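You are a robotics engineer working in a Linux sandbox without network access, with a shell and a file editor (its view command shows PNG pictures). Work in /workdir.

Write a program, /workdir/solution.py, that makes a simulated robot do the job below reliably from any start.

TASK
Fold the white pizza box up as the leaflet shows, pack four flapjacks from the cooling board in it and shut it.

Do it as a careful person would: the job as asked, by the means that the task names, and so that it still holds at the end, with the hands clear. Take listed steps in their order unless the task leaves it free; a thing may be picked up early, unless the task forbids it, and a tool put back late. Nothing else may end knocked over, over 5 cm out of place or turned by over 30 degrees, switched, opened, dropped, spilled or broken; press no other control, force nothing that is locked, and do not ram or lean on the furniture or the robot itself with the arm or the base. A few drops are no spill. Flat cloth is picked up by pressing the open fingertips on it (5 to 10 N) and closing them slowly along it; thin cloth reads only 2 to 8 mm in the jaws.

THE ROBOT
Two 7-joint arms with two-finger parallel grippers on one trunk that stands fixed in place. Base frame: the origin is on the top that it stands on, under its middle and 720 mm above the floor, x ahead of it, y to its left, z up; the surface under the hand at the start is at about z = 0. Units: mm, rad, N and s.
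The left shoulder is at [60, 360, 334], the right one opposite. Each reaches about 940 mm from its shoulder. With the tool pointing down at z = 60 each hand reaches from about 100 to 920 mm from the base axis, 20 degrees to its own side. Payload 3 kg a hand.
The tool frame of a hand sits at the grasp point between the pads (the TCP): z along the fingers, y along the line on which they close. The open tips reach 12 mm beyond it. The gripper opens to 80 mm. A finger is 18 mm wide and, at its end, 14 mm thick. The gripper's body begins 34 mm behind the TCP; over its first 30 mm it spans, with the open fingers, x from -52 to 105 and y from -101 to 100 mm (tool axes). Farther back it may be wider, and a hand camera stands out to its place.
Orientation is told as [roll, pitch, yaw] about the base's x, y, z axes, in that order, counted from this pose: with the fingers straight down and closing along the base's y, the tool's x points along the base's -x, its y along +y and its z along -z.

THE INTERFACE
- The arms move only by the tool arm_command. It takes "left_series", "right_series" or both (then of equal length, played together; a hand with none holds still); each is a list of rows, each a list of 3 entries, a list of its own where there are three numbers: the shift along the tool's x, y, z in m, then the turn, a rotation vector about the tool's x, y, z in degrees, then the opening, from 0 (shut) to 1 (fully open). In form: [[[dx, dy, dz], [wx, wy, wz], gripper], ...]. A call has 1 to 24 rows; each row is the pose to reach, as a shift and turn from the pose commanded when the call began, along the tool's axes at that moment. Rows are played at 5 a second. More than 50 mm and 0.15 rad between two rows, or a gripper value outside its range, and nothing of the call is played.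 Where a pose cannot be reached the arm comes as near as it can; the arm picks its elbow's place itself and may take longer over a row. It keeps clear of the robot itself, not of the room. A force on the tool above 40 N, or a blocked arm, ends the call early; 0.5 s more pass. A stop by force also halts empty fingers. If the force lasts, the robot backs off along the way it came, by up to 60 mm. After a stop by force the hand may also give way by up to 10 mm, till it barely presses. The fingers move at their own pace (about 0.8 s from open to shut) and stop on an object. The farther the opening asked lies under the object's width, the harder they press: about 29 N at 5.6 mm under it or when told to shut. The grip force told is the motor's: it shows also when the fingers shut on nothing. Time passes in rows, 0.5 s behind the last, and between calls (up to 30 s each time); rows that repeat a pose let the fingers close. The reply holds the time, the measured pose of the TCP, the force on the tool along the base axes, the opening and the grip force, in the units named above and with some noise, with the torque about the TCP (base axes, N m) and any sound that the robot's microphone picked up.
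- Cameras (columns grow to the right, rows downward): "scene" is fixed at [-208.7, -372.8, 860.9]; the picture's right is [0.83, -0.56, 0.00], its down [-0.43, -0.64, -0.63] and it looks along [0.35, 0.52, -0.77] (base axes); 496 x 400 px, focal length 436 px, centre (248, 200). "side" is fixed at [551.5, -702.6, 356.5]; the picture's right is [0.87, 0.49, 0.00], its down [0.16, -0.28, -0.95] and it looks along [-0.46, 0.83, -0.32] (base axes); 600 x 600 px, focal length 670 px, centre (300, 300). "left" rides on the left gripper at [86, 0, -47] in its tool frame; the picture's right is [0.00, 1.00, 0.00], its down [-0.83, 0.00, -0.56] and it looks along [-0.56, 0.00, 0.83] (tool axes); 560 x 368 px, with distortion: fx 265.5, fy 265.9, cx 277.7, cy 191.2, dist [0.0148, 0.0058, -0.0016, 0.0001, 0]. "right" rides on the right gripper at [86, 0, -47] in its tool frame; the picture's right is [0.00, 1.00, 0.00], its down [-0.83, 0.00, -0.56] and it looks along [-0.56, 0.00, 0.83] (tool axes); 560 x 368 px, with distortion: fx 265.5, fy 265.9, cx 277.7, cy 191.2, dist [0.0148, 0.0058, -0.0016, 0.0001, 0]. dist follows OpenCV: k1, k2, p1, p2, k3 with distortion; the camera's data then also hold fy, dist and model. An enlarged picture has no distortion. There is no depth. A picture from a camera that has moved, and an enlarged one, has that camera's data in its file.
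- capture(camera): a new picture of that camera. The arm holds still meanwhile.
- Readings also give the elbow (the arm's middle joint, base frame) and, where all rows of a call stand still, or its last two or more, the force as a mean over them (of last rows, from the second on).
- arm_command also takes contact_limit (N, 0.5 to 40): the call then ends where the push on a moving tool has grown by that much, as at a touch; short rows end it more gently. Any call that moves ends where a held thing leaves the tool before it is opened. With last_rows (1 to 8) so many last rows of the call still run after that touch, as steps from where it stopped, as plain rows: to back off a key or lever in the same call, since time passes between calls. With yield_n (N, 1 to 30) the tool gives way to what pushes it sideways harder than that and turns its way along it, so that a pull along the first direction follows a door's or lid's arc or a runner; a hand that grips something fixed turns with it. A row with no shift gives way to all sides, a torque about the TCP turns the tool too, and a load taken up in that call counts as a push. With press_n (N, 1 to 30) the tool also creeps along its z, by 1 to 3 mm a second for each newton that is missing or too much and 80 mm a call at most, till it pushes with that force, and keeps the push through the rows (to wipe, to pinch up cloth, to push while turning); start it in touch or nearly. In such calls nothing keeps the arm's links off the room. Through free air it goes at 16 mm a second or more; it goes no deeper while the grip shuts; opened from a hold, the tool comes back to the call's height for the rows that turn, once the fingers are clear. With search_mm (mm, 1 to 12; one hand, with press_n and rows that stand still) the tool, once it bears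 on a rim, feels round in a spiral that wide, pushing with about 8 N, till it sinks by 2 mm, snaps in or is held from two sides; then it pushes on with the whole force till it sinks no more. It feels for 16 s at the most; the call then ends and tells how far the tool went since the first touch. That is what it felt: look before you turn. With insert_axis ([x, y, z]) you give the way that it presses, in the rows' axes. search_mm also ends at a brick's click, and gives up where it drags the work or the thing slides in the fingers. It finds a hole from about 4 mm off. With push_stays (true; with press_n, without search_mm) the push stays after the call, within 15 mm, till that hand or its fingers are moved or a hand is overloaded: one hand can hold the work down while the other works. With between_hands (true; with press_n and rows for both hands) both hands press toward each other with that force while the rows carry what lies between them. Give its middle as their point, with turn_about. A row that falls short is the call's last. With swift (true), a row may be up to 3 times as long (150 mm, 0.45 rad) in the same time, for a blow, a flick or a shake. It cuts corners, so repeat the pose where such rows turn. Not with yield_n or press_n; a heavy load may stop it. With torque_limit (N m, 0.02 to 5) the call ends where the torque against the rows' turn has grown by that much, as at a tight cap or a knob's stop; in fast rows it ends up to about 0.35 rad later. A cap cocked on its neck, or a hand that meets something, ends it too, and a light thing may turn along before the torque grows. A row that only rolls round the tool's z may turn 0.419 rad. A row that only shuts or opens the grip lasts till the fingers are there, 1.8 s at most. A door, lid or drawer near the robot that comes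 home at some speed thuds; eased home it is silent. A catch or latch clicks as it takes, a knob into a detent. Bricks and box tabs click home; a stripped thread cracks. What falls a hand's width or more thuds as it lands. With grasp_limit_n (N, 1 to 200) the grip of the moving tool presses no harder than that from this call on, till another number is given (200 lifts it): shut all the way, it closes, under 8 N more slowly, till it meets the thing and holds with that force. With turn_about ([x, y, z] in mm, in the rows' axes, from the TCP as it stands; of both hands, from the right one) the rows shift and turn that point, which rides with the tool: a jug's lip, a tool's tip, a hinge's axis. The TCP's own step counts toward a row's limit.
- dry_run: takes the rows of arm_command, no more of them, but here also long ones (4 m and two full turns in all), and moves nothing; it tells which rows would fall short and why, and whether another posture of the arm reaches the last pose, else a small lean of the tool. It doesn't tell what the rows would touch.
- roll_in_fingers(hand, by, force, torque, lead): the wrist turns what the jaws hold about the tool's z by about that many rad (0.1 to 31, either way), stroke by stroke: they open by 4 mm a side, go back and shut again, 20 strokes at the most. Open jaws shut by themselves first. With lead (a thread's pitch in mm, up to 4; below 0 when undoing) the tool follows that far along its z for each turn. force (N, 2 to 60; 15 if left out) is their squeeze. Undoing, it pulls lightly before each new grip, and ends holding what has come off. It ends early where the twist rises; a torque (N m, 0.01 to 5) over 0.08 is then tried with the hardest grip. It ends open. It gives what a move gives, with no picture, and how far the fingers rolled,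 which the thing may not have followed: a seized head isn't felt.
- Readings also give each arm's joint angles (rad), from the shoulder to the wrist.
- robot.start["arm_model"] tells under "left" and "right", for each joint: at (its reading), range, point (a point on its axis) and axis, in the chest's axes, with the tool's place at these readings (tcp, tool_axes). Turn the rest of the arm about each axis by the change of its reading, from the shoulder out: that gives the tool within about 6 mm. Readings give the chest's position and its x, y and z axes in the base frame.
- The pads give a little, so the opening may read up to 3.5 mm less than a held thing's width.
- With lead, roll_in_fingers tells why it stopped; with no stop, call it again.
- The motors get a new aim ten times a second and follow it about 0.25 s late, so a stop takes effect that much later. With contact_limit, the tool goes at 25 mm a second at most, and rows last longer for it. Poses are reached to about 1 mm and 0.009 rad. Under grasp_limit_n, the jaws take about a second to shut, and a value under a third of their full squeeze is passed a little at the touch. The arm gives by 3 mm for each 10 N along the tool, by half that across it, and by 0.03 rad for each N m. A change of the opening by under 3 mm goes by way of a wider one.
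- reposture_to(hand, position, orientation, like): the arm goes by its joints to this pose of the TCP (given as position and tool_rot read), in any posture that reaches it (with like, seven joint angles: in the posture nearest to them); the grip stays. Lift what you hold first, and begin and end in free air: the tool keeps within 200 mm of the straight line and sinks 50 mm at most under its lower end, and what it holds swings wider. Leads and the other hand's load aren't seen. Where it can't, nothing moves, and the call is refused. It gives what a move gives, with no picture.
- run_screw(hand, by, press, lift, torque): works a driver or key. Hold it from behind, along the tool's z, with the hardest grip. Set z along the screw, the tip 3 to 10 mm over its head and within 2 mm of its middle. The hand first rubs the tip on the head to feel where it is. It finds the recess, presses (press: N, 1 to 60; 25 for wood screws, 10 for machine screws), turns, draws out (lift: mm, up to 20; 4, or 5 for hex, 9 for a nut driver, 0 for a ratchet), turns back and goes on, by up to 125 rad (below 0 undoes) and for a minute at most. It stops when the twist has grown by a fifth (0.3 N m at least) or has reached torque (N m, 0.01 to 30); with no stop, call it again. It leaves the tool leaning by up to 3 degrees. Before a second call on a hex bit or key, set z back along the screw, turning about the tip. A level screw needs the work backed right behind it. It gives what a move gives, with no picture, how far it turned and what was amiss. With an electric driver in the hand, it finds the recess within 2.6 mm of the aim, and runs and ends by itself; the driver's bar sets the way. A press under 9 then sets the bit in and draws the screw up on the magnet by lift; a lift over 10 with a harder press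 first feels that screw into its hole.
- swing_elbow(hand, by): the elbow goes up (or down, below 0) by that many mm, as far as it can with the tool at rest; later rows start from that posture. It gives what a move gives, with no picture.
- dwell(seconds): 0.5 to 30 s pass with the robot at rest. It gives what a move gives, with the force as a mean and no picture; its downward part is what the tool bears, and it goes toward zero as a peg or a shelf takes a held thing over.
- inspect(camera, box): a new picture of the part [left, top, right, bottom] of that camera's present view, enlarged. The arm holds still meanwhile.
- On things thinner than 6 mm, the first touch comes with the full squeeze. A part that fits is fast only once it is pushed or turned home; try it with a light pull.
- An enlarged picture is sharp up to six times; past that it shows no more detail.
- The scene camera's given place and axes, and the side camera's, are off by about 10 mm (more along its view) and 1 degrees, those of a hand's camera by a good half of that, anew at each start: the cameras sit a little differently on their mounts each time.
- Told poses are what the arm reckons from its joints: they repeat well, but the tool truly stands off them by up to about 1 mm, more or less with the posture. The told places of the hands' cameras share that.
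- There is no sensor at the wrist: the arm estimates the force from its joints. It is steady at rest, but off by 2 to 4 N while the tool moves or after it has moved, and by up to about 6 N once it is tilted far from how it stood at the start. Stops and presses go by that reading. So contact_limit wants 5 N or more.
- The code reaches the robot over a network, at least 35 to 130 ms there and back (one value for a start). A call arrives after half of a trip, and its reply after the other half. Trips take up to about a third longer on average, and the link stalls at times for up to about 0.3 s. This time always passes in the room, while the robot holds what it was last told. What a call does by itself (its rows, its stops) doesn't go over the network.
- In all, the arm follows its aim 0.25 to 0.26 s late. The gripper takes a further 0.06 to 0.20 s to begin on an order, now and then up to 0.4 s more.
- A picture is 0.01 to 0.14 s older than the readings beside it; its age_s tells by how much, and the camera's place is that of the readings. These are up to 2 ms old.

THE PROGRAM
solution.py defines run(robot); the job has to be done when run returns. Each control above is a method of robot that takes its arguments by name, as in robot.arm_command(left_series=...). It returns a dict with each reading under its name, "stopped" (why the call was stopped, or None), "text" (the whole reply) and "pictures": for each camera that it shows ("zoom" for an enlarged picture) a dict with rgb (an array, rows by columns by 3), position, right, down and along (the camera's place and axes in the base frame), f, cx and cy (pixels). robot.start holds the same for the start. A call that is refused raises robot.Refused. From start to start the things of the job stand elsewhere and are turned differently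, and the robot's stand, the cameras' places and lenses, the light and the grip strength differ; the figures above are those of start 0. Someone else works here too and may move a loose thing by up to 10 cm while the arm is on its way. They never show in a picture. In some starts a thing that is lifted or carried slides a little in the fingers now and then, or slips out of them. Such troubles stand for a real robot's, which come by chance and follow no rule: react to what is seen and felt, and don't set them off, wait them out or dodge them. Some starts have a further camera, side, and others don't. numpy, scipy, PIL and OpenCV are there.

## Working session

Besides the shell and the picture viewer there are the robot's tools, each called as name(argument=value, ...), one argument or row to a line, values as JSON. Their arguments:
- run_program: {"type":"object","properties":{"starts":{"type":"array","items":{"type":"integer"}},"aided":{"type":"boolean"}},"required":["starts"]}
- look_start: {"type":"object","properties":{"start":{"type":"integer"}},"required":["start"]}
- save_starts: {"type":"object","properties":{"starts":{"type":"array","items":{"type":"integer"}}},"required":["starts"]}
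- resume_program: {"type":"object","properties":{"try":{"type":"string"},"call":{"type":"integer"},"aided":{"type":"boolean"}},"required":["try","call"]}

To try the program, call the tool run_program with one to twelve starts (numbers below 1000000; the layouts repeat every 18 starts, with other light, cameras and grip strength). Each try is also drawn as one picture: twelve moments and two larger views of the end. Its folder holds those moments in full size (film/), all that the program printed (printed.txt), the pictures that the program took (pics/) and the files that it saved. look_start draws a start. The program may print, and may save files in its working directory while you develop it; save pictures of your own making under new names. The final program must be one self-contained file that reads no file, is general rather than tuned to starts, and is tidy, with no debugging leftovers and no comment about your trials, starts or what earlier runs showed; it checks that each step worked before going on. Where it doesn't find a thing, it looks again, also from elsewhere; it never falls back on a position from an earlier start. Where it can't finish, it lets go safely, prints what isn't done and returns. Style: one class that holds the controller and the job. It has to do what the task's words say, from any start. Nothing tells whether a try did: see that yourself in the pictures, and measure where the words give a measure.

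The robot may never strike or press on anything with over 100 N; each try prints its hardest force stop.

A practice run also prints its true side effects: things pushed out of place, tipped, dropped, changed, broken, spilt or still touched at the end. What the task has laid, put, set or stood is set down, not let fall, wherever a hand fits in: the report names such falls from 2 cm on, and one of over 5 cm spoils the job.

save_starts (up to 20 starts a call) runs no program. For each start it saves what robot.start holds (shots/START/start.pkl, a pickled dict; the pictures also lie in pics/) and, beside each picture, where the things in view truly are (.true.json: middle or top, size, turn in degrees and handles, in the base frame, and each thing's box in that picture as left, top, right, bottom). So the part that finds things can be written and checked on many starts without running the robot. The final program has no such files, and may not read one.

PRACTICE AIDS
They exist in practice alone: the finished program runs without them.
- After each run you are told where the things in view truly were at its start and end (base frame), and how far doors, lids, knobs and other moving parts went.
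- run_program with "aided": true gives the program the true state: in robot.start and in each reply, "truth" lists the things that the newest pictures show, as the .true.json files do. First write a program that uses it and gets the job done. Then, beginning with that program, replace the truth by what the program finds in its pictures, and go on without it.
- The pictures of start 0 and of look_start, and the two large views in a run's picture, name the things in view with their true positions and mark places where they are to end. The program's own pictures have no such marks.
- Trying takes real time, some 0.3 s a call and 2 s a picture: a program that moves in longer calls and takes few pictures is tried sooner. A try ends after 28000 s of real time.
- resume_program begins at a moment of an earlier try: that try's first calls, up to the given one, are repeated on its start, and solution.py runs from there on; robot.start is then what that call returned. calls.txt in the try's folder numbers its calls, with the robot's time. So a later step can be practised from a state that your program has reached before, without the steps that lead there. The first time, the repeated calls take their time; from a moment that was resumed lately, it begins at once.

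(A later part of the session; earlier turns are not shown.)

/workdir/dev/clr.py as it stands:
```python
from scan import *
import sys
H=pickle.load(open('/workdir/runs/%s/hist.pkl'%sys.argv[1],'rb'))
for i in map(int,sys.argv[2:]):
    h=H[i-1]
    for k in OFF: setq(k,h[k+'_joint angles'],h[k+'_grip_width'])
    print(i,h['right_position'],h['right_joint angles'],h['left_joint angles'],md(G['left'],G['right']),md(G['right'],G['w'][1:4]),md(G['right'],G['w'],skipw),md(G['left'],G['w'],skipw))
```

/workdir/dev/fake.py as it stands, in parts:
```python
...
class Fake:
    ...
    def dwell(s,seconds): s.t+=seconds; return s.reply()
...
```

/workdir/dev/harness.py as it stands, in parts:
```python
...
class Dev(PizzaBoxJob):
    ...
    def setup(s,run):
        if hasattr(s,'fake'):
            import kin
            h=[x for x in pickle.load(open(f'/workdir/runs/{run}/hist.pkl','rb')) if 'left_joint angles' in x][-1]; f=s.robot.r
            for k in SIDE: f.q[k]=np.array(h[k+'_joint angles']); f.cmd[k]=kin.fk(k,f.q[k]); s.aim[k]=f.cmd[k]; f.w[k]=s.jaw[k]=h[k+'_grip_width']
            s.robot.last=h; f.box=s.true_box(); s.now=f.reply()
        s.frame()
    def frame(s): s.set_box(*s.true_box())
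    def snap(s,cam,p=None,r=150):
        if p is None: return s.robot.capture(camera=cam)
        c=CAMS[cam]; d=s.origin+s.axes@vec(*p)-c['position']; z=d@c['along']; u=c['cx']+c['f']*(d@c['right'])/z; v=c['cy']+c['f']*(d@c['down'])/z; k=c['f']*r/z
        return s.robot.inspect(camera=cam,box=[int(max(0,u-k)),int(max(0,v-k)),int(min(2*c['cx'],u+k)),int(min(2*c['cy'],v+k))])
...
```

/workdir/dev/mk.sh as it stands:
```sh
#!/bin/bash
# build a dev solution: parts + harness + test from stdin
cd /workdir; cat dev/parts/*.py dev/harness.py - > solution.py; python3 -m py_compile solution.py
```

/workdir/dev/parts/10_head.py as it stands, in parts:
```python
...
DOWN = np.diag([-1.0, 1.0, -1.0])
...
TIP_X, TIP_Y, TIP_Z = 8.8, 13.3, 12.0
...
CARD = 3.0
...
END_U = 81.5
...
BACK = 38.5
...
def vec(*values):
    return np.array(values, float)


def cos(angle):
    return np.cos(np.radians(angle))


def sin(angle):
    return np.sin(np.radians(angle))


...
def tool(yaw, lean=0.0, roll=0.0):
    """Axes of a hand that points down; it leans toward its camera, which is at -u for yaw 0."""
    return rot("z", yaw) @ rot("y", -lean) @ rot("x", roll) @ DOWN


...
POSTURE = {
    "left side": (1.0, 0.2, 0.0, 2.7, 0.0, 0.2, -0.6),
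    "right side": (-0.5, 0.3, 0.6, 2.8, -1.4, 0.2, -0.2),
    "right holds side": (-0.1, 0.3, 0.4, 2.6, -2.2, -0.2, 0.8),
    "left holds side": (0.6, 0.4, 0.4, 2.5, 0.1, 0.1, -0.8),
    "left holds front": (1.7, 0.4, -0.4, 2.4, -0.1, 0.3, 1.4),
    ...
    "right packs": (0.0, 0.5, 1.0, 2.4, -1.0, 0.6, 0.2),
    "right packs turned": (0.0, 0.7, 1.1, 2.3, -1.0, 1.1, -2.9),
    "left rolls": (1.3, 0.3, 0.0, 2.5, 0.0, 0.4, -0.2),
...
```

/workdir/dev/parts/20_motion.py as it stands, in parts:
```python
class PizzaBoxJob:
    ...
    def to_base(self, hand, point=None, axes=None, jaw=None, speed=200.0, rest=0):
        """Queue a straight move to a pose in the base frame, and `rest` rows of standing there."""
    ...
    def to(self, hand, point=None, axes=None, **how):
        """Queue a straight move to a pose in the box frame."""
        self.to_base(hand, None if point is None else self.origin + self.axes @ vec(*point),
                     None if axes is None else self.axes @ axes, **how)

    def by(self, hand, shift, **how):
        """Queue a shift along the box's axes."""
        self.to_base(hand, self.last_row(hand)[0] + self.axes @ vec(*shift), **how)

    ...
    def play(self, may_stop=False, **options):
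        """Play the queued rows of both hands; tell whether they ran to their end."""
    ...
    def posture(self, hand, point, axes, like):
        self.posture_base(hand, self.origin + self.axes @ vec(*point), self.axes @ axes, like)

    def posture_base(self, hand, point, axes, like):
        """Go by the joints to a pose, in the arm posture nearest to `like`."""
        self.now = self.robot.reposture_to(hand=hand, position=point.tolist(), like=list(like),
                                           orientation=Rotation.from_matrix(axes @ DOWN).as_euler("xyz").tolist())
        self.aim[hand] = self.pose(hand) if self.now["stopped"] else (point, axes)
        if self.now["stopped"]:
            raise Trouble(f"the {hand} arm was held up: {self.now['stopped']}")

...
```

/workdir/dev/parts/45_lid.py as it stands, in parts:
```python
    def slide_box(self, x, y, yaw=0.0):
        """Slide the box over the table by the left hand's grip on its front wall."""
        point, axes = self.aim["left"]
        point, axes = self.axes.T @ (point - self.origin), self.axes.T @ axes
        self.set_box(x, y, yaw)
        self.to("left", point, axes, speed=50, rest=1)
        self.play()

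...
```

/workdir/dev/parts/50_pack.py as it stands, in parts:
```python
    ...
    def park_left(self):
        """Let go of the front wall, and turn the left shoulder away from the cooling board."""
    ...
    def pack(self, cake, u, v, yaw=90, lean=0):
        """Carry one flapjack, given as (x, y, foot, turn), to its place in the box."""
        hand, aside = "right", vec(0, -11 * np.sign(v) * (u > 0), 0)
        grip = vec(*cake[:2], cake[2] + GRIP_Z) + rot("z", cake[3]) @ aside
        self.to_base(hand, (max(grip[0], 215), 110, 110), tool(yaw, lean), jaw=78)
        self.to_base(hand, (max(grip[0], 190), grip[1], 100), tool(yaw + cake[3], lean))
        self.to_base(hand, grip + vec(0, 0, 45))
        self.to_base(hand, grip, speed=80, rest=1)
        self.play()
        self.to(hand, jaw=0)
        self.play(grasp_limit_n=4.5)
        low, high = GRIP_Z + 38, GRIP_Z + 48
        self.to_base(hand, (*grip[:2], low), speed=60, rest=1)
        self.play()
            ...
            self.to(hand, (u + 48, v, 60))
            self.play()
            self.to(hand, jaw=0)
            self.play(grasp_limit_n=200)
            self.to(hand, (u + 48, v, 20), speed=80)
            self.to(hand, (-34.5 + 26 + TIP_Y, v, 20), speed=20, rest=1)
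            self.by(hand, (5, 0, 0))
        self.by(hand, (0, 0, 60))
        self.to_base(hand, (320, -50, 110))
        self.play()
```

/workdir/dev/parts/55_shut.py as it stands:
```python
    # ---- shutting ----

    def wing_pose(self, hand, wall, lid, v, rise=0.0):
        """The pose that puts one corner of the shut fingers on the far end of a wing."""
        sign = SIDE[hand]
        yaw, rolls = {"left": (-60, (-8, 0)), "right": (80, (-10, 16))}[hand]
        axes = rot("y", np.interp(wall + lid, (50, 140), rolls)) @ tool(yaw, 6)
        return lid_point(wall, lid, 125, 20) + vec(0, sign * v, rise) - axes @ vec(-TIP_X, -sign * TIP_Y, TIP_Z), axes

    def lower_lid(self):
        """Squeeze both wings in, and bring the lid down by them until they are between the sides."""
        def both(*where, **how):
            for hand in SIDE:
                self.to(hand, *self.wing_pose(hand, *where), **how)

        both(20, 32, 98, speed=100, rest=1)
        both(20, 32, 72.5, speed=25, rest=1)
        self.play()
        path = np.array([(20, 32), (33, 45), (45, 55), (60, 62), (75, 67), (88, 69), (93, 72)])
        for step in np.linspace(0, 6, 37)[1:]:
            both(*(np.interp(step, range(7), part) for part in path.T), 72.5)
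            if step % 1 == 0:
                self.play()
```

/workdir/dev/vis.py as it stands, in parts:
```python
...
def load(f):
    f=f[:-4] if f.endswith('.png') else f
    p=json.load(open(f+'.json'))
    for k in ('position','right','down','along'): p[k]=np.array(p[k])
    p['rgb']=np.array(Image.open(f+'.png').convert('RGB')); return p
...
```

View /tmp/a.png

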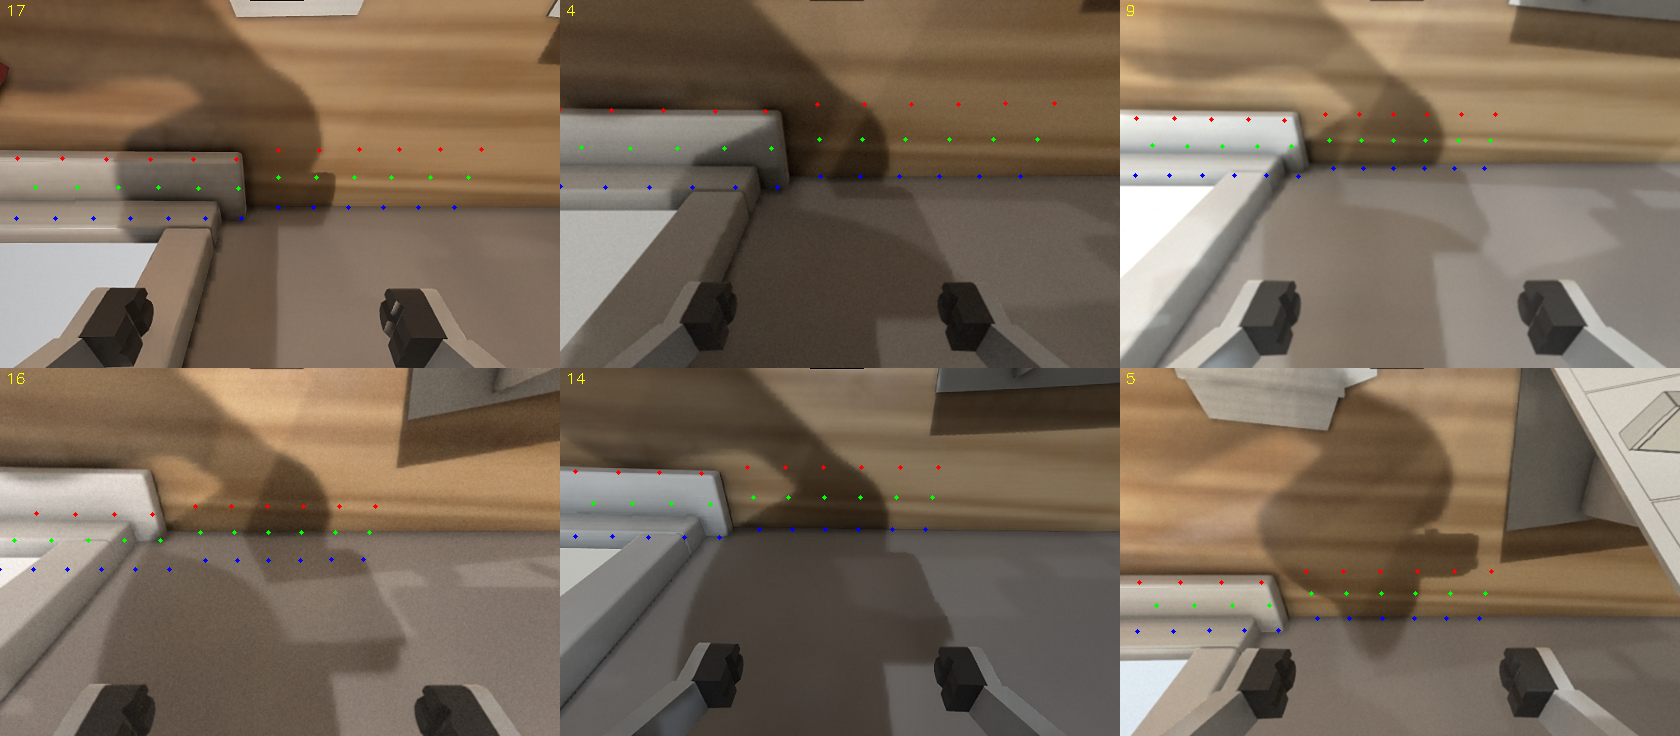

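View /workdir/runs/054_start14/film.png

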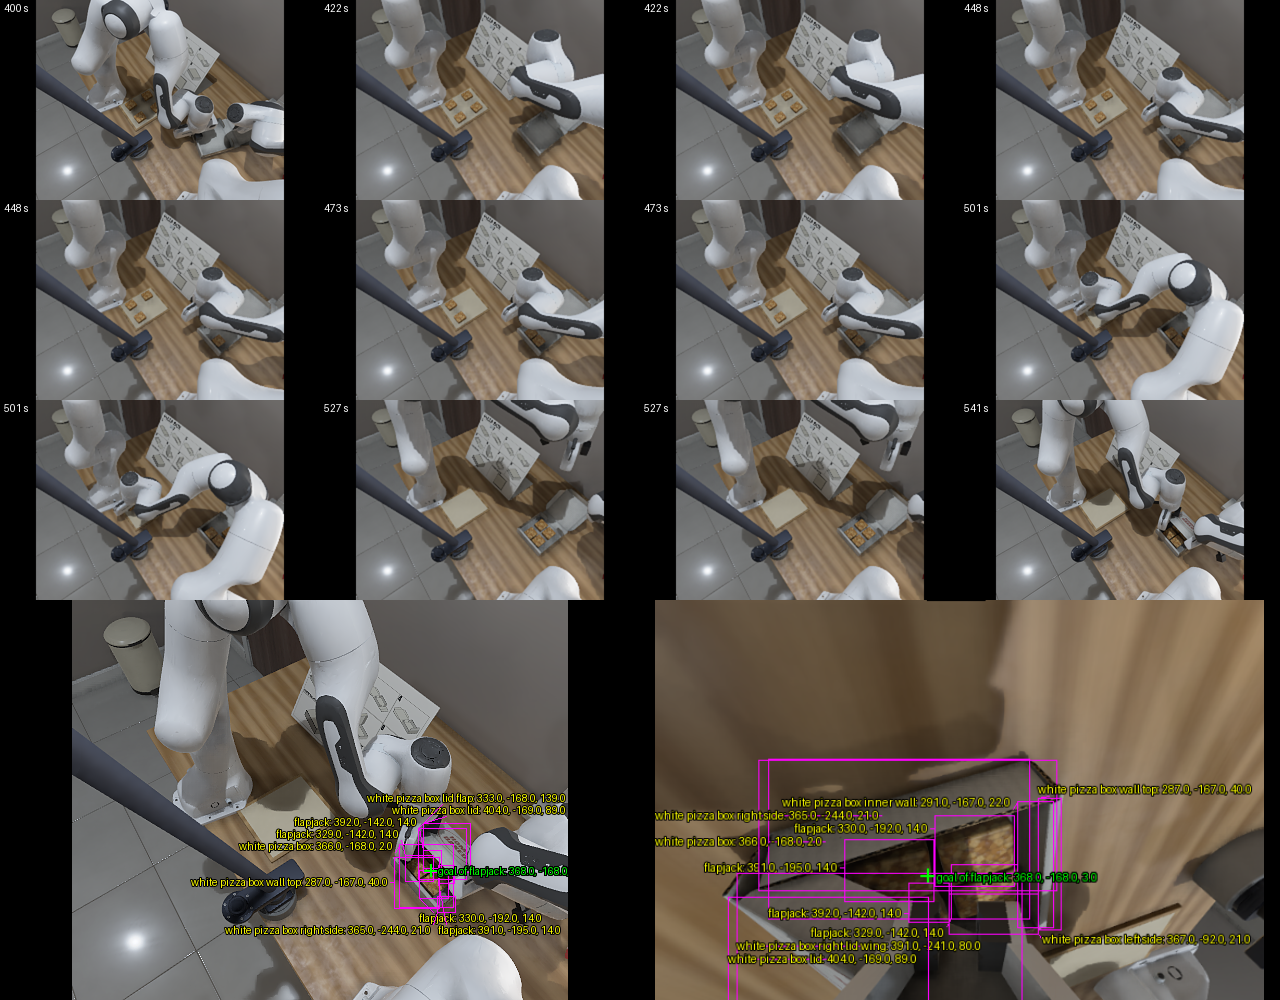

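```bash
cd /workdir/dev; python3 clr.py 054_start14 53 55 56 57 58; python3 - <<'E'
import pickle
H=pickle.load(open('/workdir/runs/054_start14/hist.pkl','rb'))
print(H[57]['text'])
E
```

```text
53 [561.3, -254.6, 137.9] [-0.976, 0.445, 1.072, 2.435, -0.81, 0.405, -0.654] [0.569, 0.529, 0.162, 1.925, -0.276, 0.501, -0.122] (75, 'left_bbox', 'right_bbox') (99, '', '') (15, 'right_hand', 'w_frame') (18, 'left_l5c', 'w_leaflet')
55 [452.5, -254.6, 158.4] [-1.545, 0.449, 1.674, 2.653, -0.567, 0.663, -0.77] [0.602, 0.314, 0.248, 2.196, -0.206, 0.504, -0.049] (73, 'left_bbox', 'right_bbox') (99, '', '') (99, '', '') (44, 'left_l5c', 'w_leaflet')
56 [404.2, -254.8, 139.0] [-1.581, 0.483, 1.695, 2.731, -0.55, 0.719, -0.757] [0.627, 0.288, 0.279, 2.293, -0.182, 0.457, -0.005] (73, 'left_bbox', 'right_bbox') (99, '', '') (99, '', '') (35, 'left_l5c', 'w_leaflet')
57 [368.1, -254.1, 108.2] [-1.485, 0.469, 1.573, 2.789, -0.534, 0.688, -0.764] [0.67, 0.319, 0.279, 2.353, -0.208, 0.387, 0.068] (73, 'left_bbox', 'right_bbox') (99, '', '') (99, '', '') (40, 'left_l5c', 'w_leaflet')
58 [359.2, -253.4, 101.4] [-1.478, 0.471, 1.546, 2.813, -0.522, 0.654, -0.789] [0.7, 0.349, 0.26, 2.372, -0.241, 0.337, 0.112] (75, 'left_bbox', 'right_bbox') (99, '', '') (99, '', '') (38, 'left_l5c', 'w_leaflet')
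clock: 541.1
left_position: [347.4, -80.6, 94.1]
left_tool_rot: [0.002, -0.105, -1.053]
left_ft_force: [-1.1, 2.9, 1.0]
left_torque: [-0.09, 0.01, 0.06]
left_grip_width: 0.0
left_grip_force: 18.0
left_joint angles: [0.7, 0.349, 0.26, 2.372, -0.241, 0.337, 0.112]
left_elbow: [185.9, 226.2, 604.1]
right_position: [359.2, -253.4, 101.4]
right_tool_rot: [0.288, -0.078, 1.375]
right_ft_force: [-0.4, -3.5, 2.9]
right_torque: [0.29, -0.07, 0.01]
right_grip_width: 13.7
right_grip_force: 0.0
right_joint angles: [-1.478, 0.471, 1.546, 2.813, -0.522, 0.654, -0.789]
right_elbow: [156.1, -497.2, 615.0]
left joints allow a turn about the tool's z of: [4.363, -2.793]
right joints allow a turn about the tool's z of: [3.316, -3.316]
chest position: [-0.0, 0.1, 334.1]
chest axes: [[1.0, 0.0002, 0.0], [-0.0002, 1.0, -0.0001], [0.0, 0.0001, 1.0]]
stops so far: 1, the hardest at 41 N
stopped in row 5 (right hand): the force on the tool passed its limit at 41 N (the readings are from after the stop); the commanded pose is now the measured one
```

```bash
cd /workdir/dev; python3 - <<'E'
s=open('parts/55_shut.py').read()
s=s.replace('''    def wing_pose(''','''    def pinch_front(self):
        """Take hold of the top of the front wall again."""
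        self.posture_base("left", vec(500, 620, 400), DOWN, POSTURE["left returns"])
        self.to_base("left", (520, 300, 400))
        self.to_base("left", (400, 0, 380), tool(-60), jaw=36)
        self.to("left", (-78, 43, 150), tool(-90))
        self.play()
        self.posture("left", (-78, 43, 110), tool(-90), POSTURE["left rolls"])
        self.to("left", (-78, 43, 40), speed=80, rest=1)
        self.play()
        self.to("left", jaw=0)
        self.play()

    def raise_wall(self):
        """Push the back wall upright once more, so that it leads when the lid comes down."""
        hand, axes = "right", tool(180, 32)

        def corner(u, z, **how):
            self.to(hand, vec(u, 0, z) - axes @ vec(-TIP_X, 0, TIP_Z), axes, **how)

        corner(245, 200, jaw=0)
        corner(245, 70)
        corner(200, 26)
        corner(118, 26, speed=60)
        self.play()
        for angle in range(42, 95, 4):
            corner(END_U + (BACK - 2) * cos(angle) + 1.5, CARD / 2 + (BACK - 2) * sin(angle), speed=25)
        self.play()
        self.now = self.robot.dwell(seconds=12)
        corner(170, 45, speed=50)
        self.play()

    def wing_pose(''').replace("(50, 140), rolls","(80, 140), rolls").replace("(-8, 0)","(0, 0)").replace("(-10, 16)","(0, 14)")
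open('parts/55_shut.py','w').write(s)
s=open('parts/10_head.py').read()
s=s.replace('''    "right packs turned": (0.0, 0.7, 1.1, 2.3, -1.0, 1.1, -2.9),''','''    "left returns": (0.0, -0.2, -0.5, 2.1, -0.1, 1.2, -0.5),''')
open('parts/10_head.py','w').write(s)
s=open('parts/50_pack.py').read()
s=s.replace("(320, -50, 110)","(300, -30, 110)")
s=s.replace('''        self.to_base(hand, (max(grip[0], 215), 110, 110), tool(yaw, lean), jaw=78)
''','''        self.posture_base(hand, vec(225, 70, 120), tool(yaw, lean), POSTURE["right packs"])
        self.to(hand, jaw=78)
''')
open('parts/50_pack.py','w').write(s)
E
./mk.sh <<'E'
def test(j):
    j.setup('049_start14'); j.jaw['left']=0
    j.by('right',(-60,0,70)); j.play()
    j.slide_box(330,-110,0)
    j.park_left()
    j.to_base('right',(350,-50,260)); j.play()
    j.posture_base('right',vec(260,30,200),tool(90,10),POSTURE['right packs'])
    if not hasattr(j,'fake'): j.frame()
    j.pack((202,134,8,7),-19,-26)
    j.pack((202,226,8,-1),-19,26)
    j.pack((98,134,8,3),37,-26)
    j.pack((98,226,8,6),37,26,90,10)
    j.to('right',(0,40,170),tool(90,-20),jaw=80); j.play(grasp_limit_n=200); j.snap('right')
    j.to('right',(100,-40,250),tool(120),jaw=0); j.play()
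    j.posture('right',(180,-40,250),tool(170,10),POSTURE['right holds back'])
    j.pinch_front()
    j.slide_box(255,-130)
    j.raise_wall()
    j.snap('side',(50,0,70),150)
    j.to('right',(200,-20,260),tool(150,10)); j.to('right',(220,-130,270),tool(90)); j.play()
    j.slide_box(392,-170)
    j.to('left',jaw=30,rest=3); j.by('left',(0,0,60)); j.to('left',(-20,110,260),tool(-60,6),jaw=0); j.play()
    j.posture('right',*j.wing_pose('right',50,36,98,70),(-1.2,0.5,1.4,2.4,-0.6,0.6,-0.8))
    j.posture('left',*j.wing_pose('left',50,36,98,70),(.6,0.4,0.1,2.0,-0.2,0.6,-0.2))
E
python3 fake.py 1 14 | cut -c1-150
```

```text
 132 raise_wall 556 r  arms 87 left_hand right_bbox | world -3 right_l6b w_wall | j2 0.69  [-0.67  0.96  1.06  2.31 -0.71  1.04 -2.14]
time 166
```

```bash
cd /workdir/dev; ls; ls parts; cat parts/10_head.py parts/20_motion.py
```

```text
base.py
chk.py
clr.py
fake.py
harness.py
kin.py
last.sh
mk.sh
mont.py
parts
s.py
scan.py
vis.py
10_head.py
20_motion.py
40_fold.py
45_lid.py
50_pack.py
55_shut.py
"""Fold a pizza box from its blank, pack four flapjacks in it and shut it.

Box frame: the origin is on the table under the middle of the box's floor,
u points to the lid, v to the left and z up. Lengths are in mm, angles in degrees.
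"""
import re

import cv2
import numpy as np
from scipy.optimize import least_squares
from scipy.spatial.transform import Rotation

OTHER = {"left": "right", "right": "left"}
SIDE = {"left": 1, "right": -1}
DOWN = np.diag([-1.0, 1.0, -1.0])

# A fingertip: half its width, its thickness, and its reach beyond the TCP.
TIP_X, TIP_Y, TIP_Z = 8.8, 13.3, 12.0

# The card.
CARD = 3.0
WALL = 38.0
SIDE_V = 76.0
END_U = 81.5
EAR_U = 78.5
BACK = 38.5
LID = 153.0
WING_V = 72.0
TUCK = 29.0

# Angles of the back wall and the lid: as they spring back, while the wings are folded, and for packing.
LID_UP = (51.0, 44.0)
LID_BACK = (44.0, 26.0)
LID_OPEN = (22.0, 12.0)

GRIP_Z = 17.0

# Where both arms reach all round the blank.
WORK_PLACE = (320.0, -112.0)


class Trouble(Exception):
    """A step could not be done."""


def vec(*values):
    return np.array(values, float)


def cos(angle):
    return np.cos(np.radians(angle))


def sin(angle):
    return np.sin(np.radians(angle))


def rot(axis, angle):
    return Rotation.from_euler(axis, angle, degrees=True).as_matrix()


def tool(yaw, lean=0.0, roll=0.0):
    """Axes of a hand that points down; it leans toward its camera, which is at -u for yaw 0."""
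    return rot("z", yaw) @ rot("y", -lean) @ rot("x", roll) @ DOWN


def lid_point(wall, lid, height, depth=0.0):
    """A point `height` up the lid and `depth` inside it, for these angles of the back wall and the lid."""
    return vec(END_U + BACK * cos(wall) + height * cos(wall + lid) - depth * sin(wall + lid), 0,
               CARD / 2 + BACK * sin(wall) + height * sin(wall + lid) + depth * cos(wall + lid))


POSTURE = {
    "left side": (1.0, 0.2, 0.0, 2.7, 0.0, 0.2, -0.6),
    "right side": (-0.5, 0.3, 0.6, 2.8, -1.4, 0.2, -0.2),
    "right holds side": (-0.1, 0.3, 0.4, 2.6, -2.2, -0.2, 0.8),
    "left holds side": (0.6, 0.4, 0.4, 2.5, 0.1, 0.1, -0.8),
    "left holds front": (1.7, 0.4, -0.4, 2.4, -0.1, 0.3, 1.4),
    "right ears": (-1.1, 0.8, 1.2, 2.6, -1.3, 0.8, -1.9),
    "right holds back": (-0.7, 0.8, 1.1, 2.4, -1.0, 0.8, -1.9),
    "left parks": (1.8, 0.2, -2.35, 2.1, 0.15, 1.2, -0.65),
    "right packs": (0.0, 0.5, 1.0, 2.4, -1.0, 0.6, 0.2),
    "left returns": (0.0, -0.2, -0.5, 2.1, -0.1, 1.2, -0.5),
    "left rolls": (1.3, 0.3, 0.0, 2.5, 0.0, 0.4, -0.2),
}


class PizzaBoxJob:
    def __init__(self, robot):
        self.robot = robot
        self.now = robot.start
        self.aim = {hand: self.pose(hand) for hand in SIDE}
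        self.jaw = {hand: min(80.0, self.now[hand + "_grip_width"]) for hand in SIDE}
        self.rows = {hand: [] for hand in SIDE}
        self.set_box(*WORK_PLACE, 0.0)

    # ---- moving ----

    def set_box(self, x, y, yaw):
        self.origin, self.yaw, self.axes = vec(x, y, 0), yaw, rot("z", yaw)

    def pose(self, hand):
        turn = Rotation.from_euler("xyz", self.now[hand + "_tool_rot"]).as_matrix()
        return vec(*self.now[hand + "_position"]), turn @ DOWN

    def place(self, hand):
        """The measured TCP in the box frame."""
        return self.axes.T @ (self.pose(hand)[0] - self.origin)

    def force(self, hand):
        """The force on the tool in the box frame."""
        return self.axes.T @ vec(*self.now.get(hand + "_mean force", self.now[hand + "_ft_force"]))

    def last_row(self, hand):
        return self.rows[hand][-1] if self.rows[hand] else (*self.aim[hand], self.jaw[hand])

    def to_base(self, hand, point=None, axes=None, jaw=None, speed=200.0, rest=0):
        """Queue a straight move to a pose in the base frame, and `rest` rows of standing there."""
        start, start_axes, start_jaw = self.last_row(hand)
        shift = np.zeros(3) if point is None else vec(*point) - start
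        turn = np.zeros(3) if axes is None else Rotation.from_matrix(start_axes.T @ axes).as_rotvec()
        opening = 0.0 if jaw is None else jaw - start_jaw
        count = max(1, int(np.ceil(max(np.linalg.norm(shift) * 5 / speed, np.linalg.norm(turn) / 0.145))))
        for row in range(1, count + rest + 1):
            part = min(1.0, row / count)
            self.rows[hand].append((start + part * shift, start_axes @ Rotation.from_rotvec(part * turn).as_matrix(),
                                    start_jaw + part * opening))

    def to(self, hand, point=None, axes=None, **how):
        """Queue a straight move to a pose in the box frame."""
        self.to_base(hand, None if point is None else self.origin + self.axes @ vec(*point),
                     None if axes is None else self.axes @ axes, **how)

    def by(self, hand, shift, **how):
        """Queue a shift along the box's axes."""
        self.to_base(hand, self.last_row(hand)[0] + self.axes @ vec(*shift), **how)

    def series(self, hand, rows):
        start, start_axes = self.aim[hand]
        return [[(start_axes.T @ (point - start) / 1000).tolist(),
                 Rotation.from_matrix(start_axes.T @ axes).as_rotvec(degrees=True).tolist(),
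                 float(np.clip(jaw / 80, 0, 1))] for point, axes, jaw in rows]

    def play(self, may_stop=False, **options):
        """Play the queued rows of both hands; tell whether they ran to their end."""
        count = max(map(len, self.rows.values()))
        queued = {hand: rows + rows[-1:] * (count - len(rows)) for hand, rows in self.rows.items() if rows}
        self.rows = {hand: [] for hand in SIDE}
        done = 0
        while done < count:
            parts = {hand: rows[done:done + 24] for hand, rows in queued.items()}
            self.now = self.robot.arm_command(
                **{hand + "_series": self.series(hand, part) for hand, part in parts.items()}, **options)
            stop = self.now["stopped"] or ("out of reach" in self.now["text"] and "out of reach")
            for hand, part in parts.items():
                self.aim[hand] = self.pose(hand) if stop or "press_n" in options else part[-1][:2]
                self.jaw[hand] = part[-1][2]
            if stop and may_stop:
                return False
            parted = re.search(r"row (\d+) .*held thing left", self.now["text"])
            if parted:
                # Card that parts from one finger while it is being folded is no reason to stop.
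                done += int(parted.group(1))
                for hand, rows in queued.items():
                    self.to_base(hand, *rows[done - 1])
                    self.rows[hand] += rows[done:]
                return self.play(**options)
            if stop:
                raise Trouble(f"the {' and '.join(parts)} hand was held up: {stop}")
            done += 24
        return True

    def settle(self, hand, tries=2):
        """Play the queued rows, which end in free air, and take out what error is left."""
        point, axes, _ = self.last_row(hand)
        self.play()
        for _ in range(tries):
            at, at_axes = self.pose(hand)
            if np.abs(at - point).max() < 0.4 and Rotation.from_matrix(at_axes.T @ axes).magnitude() < 0.01:
                break
            self.aim[hand] = at, at_axes
            self.to_base(hand, point, axes, rest=1)
            self.play()

    def posture(self, hand, point, axes, like):
        self.posture_base(hand, self.origin + self.axes @ vec(*point), self.axes @ axes, like)

    def posture_base(self, hand, point, axes, like):
        """Go by the joints to a pose, in the arm posture nearest to `like`."""
        self.now = self.robot.reposture_to(hand=hand, position=point.tolist(), like=list(like),
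                                           orientation=Rotation.from_matrix(axes @ DOWN).as_euler("xyz").tolist())
        self.aim[hand] = self.pose(hand) if self.now["stopped"] else (point, axes)
        if self.now["stopped"]:
            raise Trouble(f"the {hand} arm was held up: {self.now['stopped']}")

    def touch(self, hand, shift, speed=4.0, limit=5.0):
        """Feel along `shift`; give the place of the TCP at the touch, or None."""
        start, axes = self.aim[hand]
        self.by(hand, shift, speed=speed)
        if self.play(may_stop=True, contact_limit=limit):
            return None
        way = self.axes @ vec(*shift) / np.linalg.norm(shift)
        self.aim[hand] = start + way * ((self.pose(hand)[0] - start) @ way), axes
        return self.place(hand)
```

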